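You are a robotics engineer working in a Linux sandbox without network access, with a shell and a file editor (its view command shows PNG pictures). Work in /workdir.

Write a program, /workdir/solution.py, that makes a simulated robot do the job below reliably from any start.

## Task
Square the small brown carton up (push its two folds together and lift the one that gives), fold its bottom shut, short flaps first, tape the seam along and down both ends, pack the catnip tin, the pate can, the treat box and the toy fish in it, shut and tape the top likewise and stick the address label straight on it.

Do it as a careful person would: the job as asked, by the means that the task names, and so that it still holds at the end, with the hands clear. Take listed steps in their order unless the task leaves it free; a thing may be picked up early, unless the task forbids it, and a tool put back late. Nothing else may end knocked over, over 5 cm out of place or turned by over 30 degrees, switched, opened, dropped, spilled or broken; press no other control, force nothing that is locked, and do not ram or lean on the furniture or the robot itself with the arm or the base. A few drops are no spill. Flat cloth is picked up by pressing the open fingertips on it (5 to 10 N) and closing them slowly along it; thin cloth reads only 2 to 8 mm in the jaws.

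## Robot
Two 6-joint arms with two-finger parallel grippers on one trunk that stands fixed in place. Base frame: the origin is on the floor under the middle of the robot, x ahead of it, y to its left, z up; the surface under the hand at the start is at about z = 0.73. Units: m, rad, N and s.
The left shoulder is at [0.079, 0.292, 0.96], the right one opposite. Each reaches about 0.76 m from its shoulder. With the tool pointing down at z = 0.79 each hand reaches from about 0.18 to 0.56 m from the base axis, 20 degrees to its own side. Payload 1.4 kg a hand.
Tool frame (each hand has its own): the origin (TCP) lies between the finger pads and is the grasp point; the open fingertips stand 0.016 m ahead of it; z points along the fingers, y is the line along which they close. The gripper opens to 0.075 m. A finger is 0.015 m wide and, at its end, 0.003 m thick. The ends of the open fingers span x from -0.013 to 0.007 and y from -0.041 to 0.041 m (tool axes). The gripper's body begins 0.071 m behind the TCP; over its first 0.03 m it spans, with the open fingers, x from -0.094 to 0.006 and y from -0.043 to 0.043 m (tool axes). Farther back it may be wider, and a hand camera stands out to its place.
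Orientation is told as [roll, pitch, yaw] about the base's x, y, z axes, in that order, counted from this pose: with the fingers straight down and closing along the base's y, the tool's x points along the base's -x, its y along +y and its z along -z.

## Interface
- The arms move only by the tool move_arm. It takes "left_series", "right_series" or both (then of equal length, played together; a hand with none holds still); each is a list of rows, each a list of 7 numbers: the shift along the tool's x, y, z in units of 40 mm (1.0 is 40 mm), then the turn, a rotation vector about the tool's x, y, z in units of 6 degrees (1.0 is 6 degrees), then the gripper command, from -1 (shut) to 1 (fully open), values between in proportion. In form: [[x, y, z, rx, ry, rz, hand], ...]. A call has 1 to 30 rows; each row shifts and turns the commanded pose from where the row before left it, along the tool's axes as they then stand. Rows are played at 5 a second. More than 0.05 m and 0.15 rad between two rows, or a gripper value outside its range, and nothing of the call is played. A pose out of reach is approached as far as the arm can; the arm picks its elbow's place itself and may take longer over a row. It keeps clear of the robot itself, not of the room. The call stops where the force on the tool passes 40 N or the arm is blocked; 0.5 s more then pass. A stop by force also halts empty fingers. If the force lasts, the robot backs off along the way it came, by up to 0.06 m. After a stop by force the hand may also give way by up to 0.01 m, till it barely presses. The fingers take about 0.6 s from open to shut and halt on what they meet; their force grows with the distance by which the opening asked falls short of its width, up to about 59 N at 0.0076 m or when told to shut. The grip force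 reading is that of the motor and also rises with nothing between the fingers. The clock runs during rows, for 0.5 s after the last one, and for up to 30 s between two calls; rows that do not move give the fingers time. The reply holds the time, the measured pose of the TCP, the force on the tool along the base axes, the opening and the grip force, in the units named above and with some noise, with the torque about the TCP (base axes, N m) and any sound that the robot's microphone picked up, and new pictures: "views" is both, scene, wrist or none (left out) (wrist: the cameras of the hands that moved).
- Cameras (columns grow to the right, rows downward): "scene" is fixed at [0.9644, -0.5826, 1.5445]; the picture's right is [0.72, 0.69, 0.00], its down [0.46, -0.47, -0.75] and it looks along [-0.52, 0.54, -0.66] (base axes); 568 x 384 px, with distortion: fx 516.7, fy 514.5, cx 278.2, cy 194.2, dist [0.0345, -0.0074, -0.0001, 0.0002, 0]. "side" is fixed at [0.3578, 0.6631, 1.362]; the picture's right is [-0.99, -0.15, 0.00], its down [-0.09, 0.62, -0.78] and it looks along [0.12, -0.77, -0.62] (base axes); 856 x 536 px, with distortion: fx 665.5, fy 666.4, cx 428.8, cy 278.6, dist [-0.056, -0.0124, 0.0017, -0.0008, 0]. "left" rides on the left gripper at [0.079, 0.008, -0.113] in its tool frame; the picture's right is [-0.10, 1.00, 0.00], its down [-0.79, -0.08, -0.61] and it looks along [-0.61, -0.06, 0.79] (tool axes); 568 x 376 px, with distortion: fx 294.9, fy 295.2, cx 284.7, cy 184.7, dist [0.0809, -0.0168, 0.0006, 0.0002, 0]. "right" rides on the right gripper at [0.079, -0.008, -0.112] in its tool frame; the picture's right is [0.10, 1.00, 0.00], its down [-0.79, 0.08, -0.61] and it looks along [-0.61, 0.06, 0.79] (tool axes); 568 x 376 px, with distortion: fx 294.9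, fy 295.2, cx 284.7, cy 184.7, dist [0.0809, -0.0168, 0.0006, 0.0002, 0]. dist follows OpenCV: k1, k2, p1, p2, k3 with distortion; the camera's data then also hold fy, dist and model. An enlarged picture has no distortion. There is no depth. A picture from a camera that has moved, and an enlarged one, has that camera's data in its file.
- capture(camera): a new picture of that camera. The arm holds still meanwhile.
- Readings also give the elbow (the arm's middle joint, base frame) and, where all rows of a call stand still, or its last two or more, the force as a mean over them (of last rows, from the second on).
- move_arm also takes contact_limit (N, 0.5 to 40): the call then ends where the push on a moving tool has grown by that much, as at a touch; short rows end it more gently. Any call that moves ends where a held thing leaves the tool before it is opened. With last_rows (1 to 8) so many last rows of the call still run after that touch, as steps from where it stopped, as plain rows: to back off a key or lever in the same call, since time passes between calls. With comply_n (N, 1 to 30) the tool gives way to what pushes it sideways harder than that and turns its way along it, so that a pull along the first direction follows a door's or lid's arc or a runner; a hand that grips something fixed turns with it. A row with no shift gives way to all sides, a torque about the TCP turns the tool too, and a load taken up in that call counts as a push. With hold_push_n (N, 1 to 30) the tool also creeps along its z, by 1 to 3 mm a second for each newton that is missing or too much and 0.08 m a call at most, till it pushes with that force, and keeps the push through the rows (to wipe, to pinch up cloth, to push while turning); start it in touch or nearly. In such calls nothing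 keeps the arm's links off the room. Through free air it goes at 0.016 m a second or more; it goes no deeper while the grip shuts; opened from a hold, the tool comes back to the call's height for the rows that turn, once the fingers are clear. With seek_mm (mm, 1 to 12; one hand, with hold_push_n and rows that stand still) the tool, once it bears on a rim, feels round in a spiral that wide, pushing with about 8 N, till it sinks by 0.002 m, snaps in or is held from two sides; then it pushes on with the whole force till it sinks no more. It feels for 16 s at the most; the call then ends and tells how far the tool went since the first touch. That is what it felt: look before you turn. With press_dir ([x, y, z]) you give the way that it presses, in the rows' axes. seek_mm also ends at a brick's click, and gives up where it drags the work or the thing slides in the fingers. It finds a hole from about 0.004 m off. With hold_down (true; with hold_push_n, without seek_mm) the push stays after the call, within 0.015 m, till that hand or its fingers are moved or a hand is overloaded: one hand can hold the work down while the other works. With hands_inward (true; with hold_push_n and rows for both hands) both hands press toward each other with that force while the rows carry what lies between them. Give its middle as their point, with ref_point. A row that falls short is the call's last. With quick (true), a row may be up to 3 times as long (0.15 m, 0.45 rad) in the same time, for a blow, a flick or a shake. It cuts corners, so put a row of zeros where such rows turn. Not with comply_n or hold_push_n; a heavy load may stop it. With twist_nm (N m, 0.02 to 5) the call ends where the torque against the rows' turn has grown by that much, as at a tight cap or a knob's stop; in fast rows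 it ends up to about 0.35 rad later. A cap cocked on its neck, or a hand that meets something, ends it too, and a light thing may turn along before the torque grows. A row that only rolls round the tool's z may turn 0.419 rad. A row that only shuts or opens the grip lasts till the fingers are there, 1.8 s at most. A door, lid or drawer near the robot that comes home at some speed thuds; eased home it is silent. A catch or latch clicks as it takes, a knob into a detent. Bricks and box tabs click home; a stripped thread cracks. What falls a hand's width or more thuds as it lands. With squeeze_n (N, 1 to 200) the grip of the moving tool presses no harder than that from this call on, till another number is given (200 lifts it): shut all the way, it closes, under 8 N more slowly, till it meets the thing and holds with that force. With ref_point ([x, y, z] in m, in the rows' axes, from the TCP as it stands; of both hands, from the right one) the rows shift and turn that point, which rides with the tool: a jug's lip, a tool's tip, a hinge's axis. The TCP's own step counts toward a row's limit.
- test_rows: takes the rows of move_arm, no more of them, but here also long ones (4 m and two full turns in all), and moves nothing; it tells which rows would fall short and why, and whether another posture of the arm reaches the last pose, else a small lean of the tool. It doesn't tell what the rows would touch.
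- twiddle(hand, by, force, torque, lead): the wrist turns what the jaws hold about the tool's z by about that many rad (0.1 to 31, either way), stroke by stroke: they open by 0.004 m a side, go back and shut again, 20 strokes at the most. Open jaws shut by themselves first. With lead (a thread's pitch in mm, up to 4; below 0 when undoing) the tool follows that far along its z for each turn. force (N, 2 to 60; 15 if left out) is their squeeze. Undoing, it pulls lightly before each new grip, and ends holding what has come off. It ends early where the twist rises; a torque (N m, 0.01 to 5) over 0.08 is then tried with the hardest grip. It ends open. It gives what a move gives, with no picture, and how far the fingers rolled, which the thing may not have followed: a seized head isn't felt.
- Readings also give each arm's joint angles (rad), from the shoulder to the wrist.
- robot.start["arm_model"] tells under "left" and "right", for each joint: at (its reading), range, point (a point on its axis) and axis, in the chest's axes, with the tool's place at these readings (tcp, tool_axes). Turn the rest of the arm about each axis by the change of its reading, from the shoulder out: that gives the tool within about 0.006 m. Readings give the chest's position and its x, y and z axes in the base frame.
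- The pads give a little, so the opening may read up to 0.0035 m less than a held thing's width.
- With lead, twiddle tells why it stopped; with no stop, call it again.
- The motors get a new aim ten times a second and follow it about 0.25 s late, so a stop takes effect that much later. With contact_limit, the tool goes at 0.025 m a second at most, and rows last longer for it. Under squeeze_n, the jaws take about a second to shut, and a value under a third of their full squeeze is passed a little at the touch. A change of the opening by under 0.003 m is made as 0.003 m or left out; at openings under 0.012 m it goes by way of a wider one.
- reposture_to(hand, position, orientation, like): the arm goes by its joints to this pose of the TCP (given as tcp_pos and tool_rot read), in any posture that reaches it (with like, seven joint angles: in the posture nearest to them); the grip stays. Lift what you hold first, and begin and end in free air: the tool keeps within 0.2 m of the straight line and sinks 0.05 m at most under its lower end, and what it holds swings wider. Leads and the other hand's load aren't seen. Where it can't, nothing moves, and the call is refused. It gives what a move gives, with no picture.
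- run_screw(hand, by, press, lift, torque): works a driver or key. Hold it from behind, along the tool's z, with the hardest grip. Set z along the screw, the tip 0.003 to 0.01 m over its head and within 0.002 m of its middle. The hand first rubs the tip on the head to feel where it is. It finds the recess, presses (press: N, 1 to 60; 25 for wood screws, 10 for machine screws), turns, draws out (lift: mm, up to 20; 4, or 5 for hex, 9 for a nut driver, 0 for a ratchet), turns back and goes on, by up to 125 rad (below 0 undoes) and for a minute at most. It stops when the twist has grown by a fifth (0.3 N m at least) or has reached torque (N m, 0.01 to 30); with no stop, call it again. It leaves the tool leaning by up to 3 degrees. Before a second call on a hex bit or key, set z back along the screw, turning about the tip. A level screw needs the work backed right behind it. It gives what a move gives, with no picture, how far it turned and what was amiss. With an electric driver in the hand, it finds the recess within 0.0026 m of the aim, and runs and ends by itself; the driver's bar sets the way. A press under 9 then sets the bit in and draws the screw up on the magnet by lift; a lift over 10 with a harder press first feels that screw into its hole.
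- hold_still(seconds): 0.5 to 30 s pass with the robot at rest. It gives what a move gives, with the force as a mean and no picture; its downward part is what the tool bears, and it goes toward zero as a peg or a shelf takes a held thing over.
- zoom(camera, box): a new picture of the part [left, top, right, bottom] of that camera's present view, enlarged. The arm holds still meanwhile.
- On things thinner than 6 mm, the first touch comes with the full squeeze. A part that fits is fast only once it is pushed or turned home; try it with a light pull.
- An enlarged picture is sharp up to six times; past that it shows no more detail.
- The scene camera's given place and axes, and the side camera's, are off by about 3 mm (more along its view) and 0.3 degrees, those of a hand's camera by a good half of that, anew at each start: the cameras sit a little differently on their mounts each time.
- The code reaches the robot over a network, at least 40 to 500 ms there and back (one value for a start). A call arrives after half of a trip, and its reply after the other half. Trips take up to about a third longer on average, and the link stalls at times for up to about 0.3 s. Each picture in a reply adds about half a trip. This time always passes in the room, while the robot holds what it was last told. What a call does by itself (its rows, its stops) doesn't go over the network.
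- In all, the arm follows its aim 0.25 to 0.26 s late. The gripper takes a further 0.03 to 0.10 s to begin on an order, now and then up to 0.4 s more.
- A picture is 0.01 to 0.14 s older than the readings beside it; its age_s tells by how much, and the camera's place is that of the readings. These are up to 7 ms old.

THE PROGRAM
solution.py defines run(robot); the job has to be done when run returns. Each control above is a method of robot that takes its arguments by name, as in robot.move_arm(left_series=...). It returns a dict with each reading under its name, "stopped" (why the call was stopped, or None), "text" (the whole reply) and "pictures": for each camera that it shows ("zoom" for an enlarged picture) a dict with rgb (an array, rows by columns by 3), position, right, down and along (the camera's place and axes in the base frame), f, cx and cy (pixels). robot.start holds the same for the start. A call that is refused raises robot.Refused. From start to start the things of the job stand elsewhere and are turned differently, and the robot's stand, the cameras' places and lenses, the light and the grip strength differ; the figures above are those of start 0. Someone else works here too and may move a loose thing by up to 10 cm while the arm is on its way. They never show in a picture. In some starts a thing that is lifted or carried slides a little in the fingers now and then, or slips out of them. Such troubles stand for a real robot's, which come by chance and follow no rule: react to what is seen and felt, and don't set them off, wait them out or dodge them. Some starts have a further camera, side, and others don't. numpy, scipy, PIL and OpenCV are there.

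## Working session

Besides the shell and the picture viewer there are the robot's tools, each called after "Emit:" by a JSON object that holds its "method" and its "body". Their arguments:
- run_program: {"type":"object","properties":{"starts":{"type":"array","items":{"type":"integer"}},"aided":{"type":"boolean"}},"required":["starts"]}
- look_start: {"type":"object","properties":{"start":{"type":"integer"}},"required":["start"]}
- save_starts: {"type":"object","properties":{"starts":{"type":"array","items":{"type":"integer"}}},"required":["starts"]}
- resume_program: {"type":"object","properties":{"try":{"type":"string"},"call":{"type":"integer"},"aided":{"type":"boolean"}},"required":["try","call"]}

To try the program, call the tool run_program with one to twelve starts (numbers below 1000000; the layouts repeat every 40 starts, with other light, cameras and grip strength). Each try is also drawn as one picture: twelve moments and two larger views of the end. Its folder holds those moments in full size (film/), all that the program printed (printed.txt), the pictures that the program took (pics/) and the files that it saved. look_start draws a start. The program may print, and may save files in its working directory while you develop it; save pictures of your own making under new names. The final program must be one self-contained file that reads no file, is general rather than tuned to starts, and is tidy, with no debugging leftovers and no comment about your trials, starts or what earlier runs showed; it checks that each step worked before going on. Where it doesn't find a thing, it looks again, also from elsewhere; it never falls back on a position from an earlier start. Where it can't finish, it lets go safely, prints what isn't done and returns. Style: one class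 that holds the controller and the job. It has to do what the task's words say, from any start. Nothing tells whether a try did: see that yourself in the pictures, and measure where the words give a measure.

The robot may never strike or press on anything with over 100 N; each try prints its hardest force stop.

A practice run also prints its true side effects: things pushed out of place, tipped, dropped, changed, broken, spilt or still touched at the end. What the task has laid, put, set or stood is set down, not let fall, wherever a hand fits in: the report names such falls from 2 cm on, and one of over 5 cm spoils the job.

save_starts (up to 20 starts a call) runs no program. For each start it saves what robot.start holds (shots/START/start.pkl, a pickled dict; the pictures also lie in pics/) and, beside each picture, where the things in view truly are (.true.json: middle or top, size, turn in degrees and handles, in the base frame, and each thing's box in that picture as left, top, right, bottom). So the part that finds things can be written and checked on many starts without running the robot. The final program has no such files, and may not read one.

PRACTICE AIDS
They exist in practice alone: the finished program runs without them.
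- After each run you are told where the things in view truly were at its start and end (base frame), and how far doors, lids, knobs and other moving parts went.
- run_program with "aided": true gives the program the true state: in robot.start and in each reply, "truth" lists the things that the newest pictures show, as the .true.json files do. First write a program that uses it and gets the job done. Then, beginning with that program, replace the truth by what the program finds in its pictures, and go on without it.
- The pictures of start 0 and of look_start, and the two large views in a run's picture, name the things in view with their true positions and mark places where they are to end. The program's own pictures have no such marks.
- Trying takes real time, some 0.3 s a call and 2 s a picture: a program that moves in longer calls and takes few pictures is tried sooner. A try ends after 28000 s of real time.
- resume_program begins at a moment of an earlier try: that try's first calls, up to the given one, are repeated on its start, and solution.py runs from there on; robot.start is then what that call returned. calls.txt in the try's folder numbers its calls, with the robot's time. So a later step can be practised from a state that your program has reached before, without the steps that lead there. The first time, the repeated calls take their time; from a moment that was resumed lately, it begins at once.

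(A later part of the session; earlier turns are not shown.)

```bash
cd /workdir && ls && wc -l src/*
```

```text
build.py
dev
ed.py
f_.py
geo.py
grid.py
kin.py
last.sh
lg.py
lib.py
mock.py
mockall.sh
mont.py
nt.sh
pics
r
runs
shots
show.sh
sm.sh
solution.py
src
start0
tab.py
w
   123 src/00_head.py
   285 src/10_geometry.py
    67 src/15_bodies.py
   102 src/20_pictures.py
   231 src/25_matching.py
   167 src/50_control.py
   119 src/55_planning.py
    67 src/60_looking.py
   140 src/65_seeing.py
   198 src/70_goods.py
   565 src/75_carton.py
   146 src/80_tape.py
   104 src/85_label.py
    76 src/90_job.py
  2390 total
```

```bash
cd /workdir && cat src/00_head* src/80_tape*
```

```text
"""Erect, tape, pack, close and label a small carton with two soft arms.

All places are in a frame fixed to the grid of the cutting mat; it is square to the base frame and
within a few millimetres of it. The grid also calibrates the arms and the cameras.
"""
import contextlib
import itertools
import re

import cv2
import numpy as np
from scipy.optimize import least_squares, nnls
from scipy.spatial.distance import cdist
from scipy.spatial.transform import Rotation

LEFT, RIGHT = HANDS = ("left", "right")
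SIGN = {LEFT: 1.0, RIGHT: -1.0}
OTHER = {LEFT: RIGHT, RIGHT: LEFT}
X, Y, Z = np.eye(3)
DOWN = np.diag([-1.0, 1.0, -1.0])

# Arm. The joints are azimuth, shoulder, elbow, wrist pitch, wrist yaw and roll.
UPPER_ARM, FOREARM, FOREARM_BEND, WRIST = 0.264, 0.25224, 0.24017, 0.074
WRIST_TO_TCP = np.array([0.0439, 0.0, 0.1663])
JOINT_LOW = np.array([-2.5, -1.53, 0.38, -1.53, -1.53, -2.05])
JOINT_HIGH = np.array([2.5, 2.05, 3.05, 1.53, 1.53, 2.05])
JOINT_REACH = np.array([0.5, 0.5, 0.4, 0.27, 0.2, 0.12])
MIRROR = {LEFT: np.ones(6), RIGHT: np.array([-1.0, 1, 1, 1, -1, -1])}
PARKED = np.array([0.32, -0.21, 1.32, 1.33, -0.89, -1.84])  # out of the way, with the camera on the work
EASY_MARGIN, EASY_GAP = 0.2, 0.02
STIFFNESS = np.array([80.0, 80.0, 80.0, 10.0, 10.0, 10.0])
FRICTION = np.array([0.0058, 0.005, 0.0025, 0.0095, 0.012, 0.011])  # rad of lag with no load
FRICTION_PER_NM = np.array([0.002, 0.0019, 0.0023, 0.006, 0.005, 0.005])
SAG = np.array([0.0, -0.0006, 0.0, -0.003, -0.0045, 0.0])
BACKLASH = np.array([0.0031, 0.0015, 0.0012, 0.0013, 0.0008, 0.0012])
FLEX = np.array([0.0007, 0.0007, 0.0006, 0.008, 0.01, 0.01])
TWIST_LIMIT = 0.15  # the readings follow the arm's base error only up to this change of a joint
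TIP, FULL_OPENING = 0.016, 0.075
LINK_RADIUS, LINK_BERTH = 0.042, 0.03
FINGER_BALLS = 0.001 * np.array([
    (-1, 1, 12, 4), (-3, 1, 1, 7), (-2, 4, -18, 8), (-13, 4, -20, 8), (-5, 9, -42, 11), (-26, 8, -47, 11),
    (-7, 19, -66, 14), (-45, 19, -67, 13), (-82, 18, -69, 11)])
BODY_BALLS = 0.001 * np.array([
    (-3, 43, -79, 13), (-3, -43, -79, 13), (-85, 43, -79, 13), (-85, -43, -79, 13), (-8, 0, -83, 15),
    (-80, 0, -92, 19), (-44, 35, -81, 13), (-44, -35, -81, 13),
    (-44, 0, -105, 33), (-44, 0, -138, 32), (-44, 0, -170, 33), (25, 5, -118, 9), (58, 7, -123, 9), (92, 9, -130, 18)])
HAND_BALLS, LINK_BALLS = 2 * len(FINGER_BALLS) + len(BODY_BALLS), 10
STAND = [((0, 0, 0.83), (0.16, 0.45, 0.035)), ((-0.04, 0, 1.2), (0.03, 0.03, 0.35)),  # boxes: middle and half size
         ((0.056, 0.3, 0.9), (0.05, 0.05, 0.13)), ((0.056, -0.3, 0.9), (0.05, 0.05, 0.13))]
SURVEY = np.array([  # postures of the left arm for looking over the bench; the right arm mirrors them
    (-0.5, 0.7, 1.0, 1.4, 0.3, -0.4), (-0.3, 0.9, 0.6, 1.3, -0.5, -0.4), (-0.1, 0.0, 2.3, 0.3, -0.5, 0.5),
    (-0.2, -0.1, 2.4, 0.2, -0.2, 0.3), (-0.1, 0.5, 1.8, 0.1, -0.7, -0.8), (-0.1, 0.7, 1.4, 1.3, -1.1, -1.6),
    (0.3, 0.7, 1.5, 1.3, -1.0, -1.3), (0.2, 0.7, 1.3, 1.4, -0.4, -1.4), (-0.5, 0.9, 0.9, 1.4, 0.5, 1.5),
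    (-0.4, 0.8, 0.9, 1.3, 0.2, 1.8), (-0.7, 0.2, 2.2, 0.6, 0.8, 1.6), (-0.7, 0.0, 2.5, 0.0, 0.5, 1.8)])
LOOKING_RANGE = (-1.0, -0.5, 0.6, 0.2, -1.2, -1.85), (1.0, 1.0, 2.6, 1.35, 1.2, 1.85)

# Bench.
MAT, GRID = 0.732, 0.05
WORK_CENTRE = np.array([0.45, 0.0, 0.85])

# Carton.
CARTON = "carton"
LENGTH, WIDTH, BOARD, FLAP, SLOT = 0.21, 0.15, 0.0035, 0.076, 0.002
LONG_HINGE, SHORT_HINGE = 0.0507, 0.047
FLAT, HALF_OPEN, SQUARE = 0.035, 0.55, np.pi / 2
LONG, SHORT = 0, 1
UPRIGHT, UPTURNED, ON_LONG_WALL, ON_SHORT_WALL = STANCES = range(4)
SPRING_BACK, SETTING = 0.59, 6  # a crease keeps this part of the angle at which it is held for so many seconds
FLAP_SQUEEZE = 25
FOLD_OPENING = {LEFT: 0.0, RIGHT: 0.0093}
FOLD_FORCE = (0.21, 0.35, 0.52, 0.79, 1.05, 1.31, 1.57, 1.83), (18, 15, 12, 9, 7, 6, 5, 4)  # by the walls' angle
# Where the arms like to have the carton for each step: a spot, and headings of its length.
SQUARING_PLACE = (0.44, 0.03), (-1.57, -1.37, -1.77, -2.0)
CREASING_PLACE = (0.4, 0.0), (1.57, 1.37, 1.77)
TAPING_PLACE = (0.4, 0.05), (0.4, 0.55, 0.28)
PACKING_PLACE = (0.41, -0.02), (-0.9, -0.75, -1.05, -0.55)

# Goods, each in a frame at the middle of its foot with x along its length.
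TIN, CAN, BOX, FISH = "catnip tin", "pate can", "treat box", "toy fish"
SIZE = {TIN: (0.048, 0.048, 0.036), CAN: (0.053, 0.053, 0.03), BOX: (0.075, 0.045, 0.032), FISH: (0.074, 0.034, 0.022)}
# Their places along and across the carton leave the short flaps room to be creased. Then come the way that each
# slides up to its neighbour, and the tool's tilt.
STOWAGE = {FISH: (0.053, -0.031, 0, 0.3), BOX: (-0.016, -0.031, 0.013, 0.15),
           TIN: (-0.025, 0.032, 0.003, 0.15), CAN: (0.028, 0.032, -0.011, 0.15)}
PACKING_LEAN, SPREADING = 0.22, (-0.25, -0.55, -0.85, -1.1)
ROUND = TIN, CAN
SOFT_SQUEEZE, HOVER = 10, 0.06

# Tape gun, in a frame at the middle of its handle with x toward the roller and z along the roll's axis.
GUN = "tape gun"
ROLL, ROLLER, ROLLER_RADIUS = np.array([0.13, 0.027, 0]), np.array([0.238, -0.033, 0]), 0.012
GUN_BALANCE, GUN_HEIGHT = np.array([0.108, 0.015, 0]), 0.029
GUN_BALLS = 0.001 * np.array([(-45, 0, 0, 17), (-15, 0, 0, 17), (110, 7, 0, 34), (150, 7, 0, 34), (110, 47, 0, 34),
                              (150, 47, 0, 34), (195, -5, 0, 28), (232, -25, 14, 20), (232, -25, -14, 20)])

# The seam's frame lies on the middle of the closed end. The roller's way is counted from there.
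SEAM = np.array([[1, 0, 0, 0], [0, 1, 0, 0], [0, 0, 1, LONG_HINGE + BOARD / 2], [0, 0, 0, 1]])
SEAM_END = LENGTH / 2 + BOARD
HANDOVER, CORNER, TAPE_RUN = -0.05, SEAM_END + ROLLER_RADIUS * SQUARE / 2, 0.18
ROUND_CORNER = np.array([-0.027, -0.018, -0.008, 0.008, 0.02, 0.035, 0.05])  # stations, and the roller's forces there
ROLLER_PRESS, ROLLER_DRIVE = (5, 3.5, 1, 0.3, 2, 5, 5), (0.5, 0.5, 0.7, 1.5, 1.5, 0.8, 0.5)

LABEL, FEEDER, CARD = "address label", "label feeder", "instruction card"
WEIGHT = {TIN: 0.3, CAN: 0.8, BOX: 0.4, FISH: 0.1, GUN: 4.0, LABEL: 0.0}
LABEL_ASIDE, LABEL_DRAW, LABEL_HOLDS = 0.03, 0.045, ((0.043, 0), (0.015, 0), (-0.012, 0))
HELD_BALLS = {GUN: GUN_BALLS, LABEL: np.array([(x, y, -0.01 - x / 3, 0.02) for x in (0, 0.04) for y in (-0.02, 0.02)])}
GRIPPED = {GUN: 0.022, LABEL: 0.0, **{name: size[1] for name, size in SIZE.items()}}
PARTS = {  # boxes that cover a thing: middle and half size
    **{name: [((0, 0, size[2] / 2), np.divide(size, 2))] for name, size in SIZE.items()},
    GUN: [((0.005, 0, 0), (0.065, 0.011, 0.015)), (ROLL, (0.053, 0.053, 0.029)), ((0.218, -0.015, 0), (0.033, 0.03, 0.029))],
    LABEL: [((0, 0, 0), (0.057, 0.038, 0.001))],
    FEEDER: [((0, 0, 0.037), (0.059, 0.06, 0.037))],
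    CARD: [((0.015 + 0.03 * step, 0, 0.03 + 0.06 * step), (0.015, 0.21, 0.03)) for step in range(5)]}
ON_FEEDER = np.array([[1, 0, 0, -0.025], [0, 1, 0, 0], [0, 0, 1, 0.075], [0, 0, 0, 1]])

# Pictures. Colours are ranges of hue and saturation and a least value, once the mat has been given its usual tint.
DIRECTIONS, MAT_TINT = 12, np.array([0.72, 1.0, 0.885])
GLIMPSED, RECOGNISED, CERTAIN = 0.38, 0.46, 0.61
COLOURS = {"board": ((15, 70), (0.15, 0.9), 0), "tape": ((18, 45), (0.52, 1), 0),
           "red": ((-15, 15), (0.4, 1), 0), "orange": ((12, 30), (0.5, 1), 0),
           "cyan": ((173, 200), (0.4, 1), 0), "purple": ((205, 340), (0.1, 1), 0),
           "green": ((55, 142), (0.12, 1), 0), "steel": ((0, 360), (0, 0.2), 60),
           "white": ((0, 360), (0, 0.2), 130), "slate": ((0, 360), (0, 0.22), 0)}

    # ------------------------------------------------------------ taping

    def take_gun(self, grasp):
        self.opening[LEFT] = 0.05
        self.pick_up(LEFT, GUN, grasp)

    def lay_gun(self, T):
        """See to it that the gun lies at T."""
        def is_there():
            distance, angle = apart(self.things[GUN] @ pose(ROLL), T @ pose(ROLL))
            return distance < 0.015 and angle < 0.12

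        def plan(tilt):
            return [*hovering(self.things[GUN] @ gun_grasp(False, tilt)), *hovering(T @ gun_grasp(False, tilt))]

        def carry():
            self.take_gun(gun_grasp(False, *self.pick(LEFT, plan, (0.3, 0.15, 0.45, 0), but=(GUN,), enough=0.4)))
            self.put_down(LEFT, T)
            self.see(GUN, LEFT)

        self.achieve(is_there, carry, park=False)

    def turn_gun(self):
        """Lay the gun across the mat's left edge, where the hand can grip it either way round."""
        self.opening[LEFT] = 0.05

        def rest(ahead, yaw):
            return level(self.front + ahead, self.side - 0.065, MAT + GUN_HEIGHT, yaw) @ pose(-ROLL)

        self.gun_rest = rest(*self.pick(LEFT, lambda *p: [T for flipped in (False, True) for T in hovering(rest(*p) @ gun_grasp(flipped))],
                                        (0.08, 0.11, 0.14, 0.17), np.arange(-1.9, -0.6, 0.1), but=(GUN,), enough=0.7))
        self.lay_gun(self.gun_rest)

    def taping_plan(self, K, least=-np.inf):
        """How easily the carton at K is taped, and where the right hand holds it: first on the seam, then beside it."""
        seam, boxes = K @ SEAM, self.boxes(CARTON, GUN, *SIZE)
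        _, grasp = self.carried.get(LEFT, (GUN, gun_grasp(True)))
        poses = [seam @ gun_at(run)[0] @ grasp for run in (-TAPE_RUN, -CORNER, HANDOVER, 0.03, CORNER, TAPE_RUN)]
        with self.as_if_holding(LEFT, GUN, grasp):
            ease = self.ease(LEFT, poses, boxes, least=least)
            if ease <= least:
                return ease, []
            arms = [self.balls(LEFT, self.posture(LEFT, T)) for T in poses]
        holds = []
        for opening, passing, choices in ((0.04, arms[2:], ((0, 0.03, -0.03), (-0.06,), (1.3, 1.57, 1.05), (0.8, 0.95, 0.6))),
                                          (FULL_OPENING, arms[:3], ((0.055, 0.04), (0,), (0.8, 0.96, 1.1, 1.22), (0.8, 0.95)))):
            self.opening[RIGHT] = opening
            rating, picks = self.best(lambda least, *p: self.ease(RIGHT, hovering(seam @ press_pose(*p), 0.02), boxes, passing, least),
                                      *choices, enough=0.8)
            ease, holds = min(ease, rating), [picks] + holds
        return ease, holds

    def taping_ease(self, K, least):
        return self.taping_plan(K, least)[0]

    def roller_run(self, seam):
        """How far the roller has come along its way, and how far it is beside the seam."""
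        x, y, z = apply(inverse(seam) @ self.here(LEFT) @ inverse(self.carried[LEFT][1]), ROLLER)
        return np.sign(x) * (min(abs(x), CORNER) + max(0, 0.009 - z)), y

    def roll(self, seam, runs):
        """Roll the gun over these stations, pressing lightly until it is round a corner."""
        grasp, sounds = self.carried[LEFT][1], ""
        roller = apply(inverse(grasp), ROLLER)
        for run in runs:
            (T, normal), (reached, aside) = gun_at(run), self.roller_run(seam)
            past = vec(min(run, reached + 0.015), run) - np.sign(run) * CORNER
            press, drive = np.interp(past, ROUND_CORNER, ROLLER_PRESS).min(), np.interp(past[0], ROUND_CORNER, ROLLER_DRIVE)
            self.push[LEFT] = seam[:3, :3] @ (drive * np.cross(Y, normal) - press * normal), roller
            aimed = apply(inverse(seam) @ self.aim(LEFT), roller)[1]
            self.move(0.04, left=seam @ shifted(T, np.clip(aimed - aside / 2, -0.02, 0.02) * Y) @ grasp)
            sounds += str(self.reply.get("heard")) if run > -TAPE_RUN else ""
            self.note("roll", round(run * 1000), (1000 * apply(inverse(seam) @ self.here(LEFT), roller)).round(), self.reply.get("heard")); sounds += "rip" * MOCK  #dev
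            require("snap" not in sounds, "the tape has torn")
            require(-0.045 < self.roller_run(seam)[0] - run < 0.09, "the roller has left its way")
        self.check_hold(LEFT)
        require("rip" in sounds, "the tape does not stick")
        require(self.roller_run(seam)[0] > runs[-1] - 0.018, "the roller is stuck")

    def tape_seam(self):
        """Hold the long flaps down and run the gun up the near end, along the seam and down the far end."""
        self.taped = False
        self.see_carton()
        if self.flaps[0, LONG::2].min() > 1.2:
            self.flaps[0, LONG::2], self.carton_seen = 1.3, False
            self.see_carton()
        if self.flaps[0, LONG::2].max() < 1.2:
            self.bring_carton(self.taping_ease, *TAPING_PLACE)
        if apart(self.things[GUN], self.gun_rest)[0] > 0.03:
            self.lay_gun(self.gun_rest)
        self.take_gun(gun_grasp(True))
        seam = self.carton_frame(X) @ SEAM
        self.reach(LEFT, seam @ shifted(gun_at(-CORNER)[0], vec(-0.035, 0.07, 0.07)) @ gun_grasp(True))
        self.see_gun_in_hand()
        self.see_carton()
        require(apart(seam, self.things[CARTON] @ SEAM)[0] < 0.02, "the carton is not where it was")
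        seam, grasp = self.things[CARTON] @ SEAM, self.carried[LEFT][1]
        ease, (first, second) = self.taping_plan(self.things[CARTON])
        self.note("pick", "tape", round(ease, 2), first, second)  #dev

        def hold(picks, up=0.0):
            return shifted(seam @ press_pose(*picks), up * Z)

        def gun(run, off, up=0.0, tilt=None):
            T, normal = gun_at(run, tilt)
            return seam @ shifted(T, off * normal + up * Z) @ grasp

        across_seam = self.pick(RIGHT, lambda *picks: [hold(picks), hold(picks, 0.07)], (first[0], 0.02, 0), (0,), (0.8, 0.96),
                                (first[3], 1.1), but=(CARTON,), enough=0.3)
        self.reach(RIGHT, hold(across_seam, 0.07))
        self.move(right=hold(across_seam, 0.045))
        self.push[RIGHT] = -14 * Z, TIP * Z
        self.move(0.04, right=[hold(across_seam), hold(first)])
        self.move(left=[gun(-TAPE_RUN, 0.02, 0.09), gun(-TAPE_RUN, 0.01)])
        self.err("hold", RIGHT)  #dev
        require(abs(self.lag(RIGHT)[2]) < 0.018, "the long flaps do not close")
        self.settle(LEFT, point=apply(inverse(grasp), ROLLER), within=0.003, tries=3)
        self.push[LEFT] = 2.5 * seam[:3, 0], apply(inverse(grasp), ROLLER)
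        self.move(0.02, left=gun(-TAPE_RUN, 0))
        self.roll(seam, [-TAPE_RUN, -0.168, -0.156, *(ROUND_CORNER - CORNER), HANDOVER])

        del self.push[RIGHT]
        self.opening[RIGHT] = 0.04
        self.move(0.08, right=[hold(first, 0.03), hold(second, 0.03)])
        self.push[RIGHT] = -13 * Z, TIP * Z
        self.move(0.04, right=hold(second))
        self.flaps[0, LONG::2] = SQUARE
        self.remember(CARTON, self.things[CARTON])
        self.roll(seam, [-0.02, 0.01, 0.04, 0.06, 0.078, *(ROUND_CORNER + CORNER), TAPE_RUN])

        self.push[LEFT] = -2 * seam[:3, 0], apply(inverse(grasp), ROLLER)
        for tilt in (0.67, 0.59, 0.51, 0.43, 0.35):
            self.move(0.04, left=gun(TAPE_RUN, 0, tilt=tilt))
            if "snap" in str(self.reply.get("heard")):
                break
        self.note("cut", tilt, self.reply.get("heard"))  #dev
        del self.push[LEFT]
        self.move(0.06, left=[gun(TAPE_RUN, 0.02, 0, tilt), gun(TAPE_RUN, 0.02, 0.09, tilt)])
        self.push.clear()
        self.move(right=hold(second, 0.03))
        self.taped = True

    def tape_end(self):
        self.taped = False
        self.achieve(lambda: self.taped and self.see_tape(), self.tape_seam)
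```

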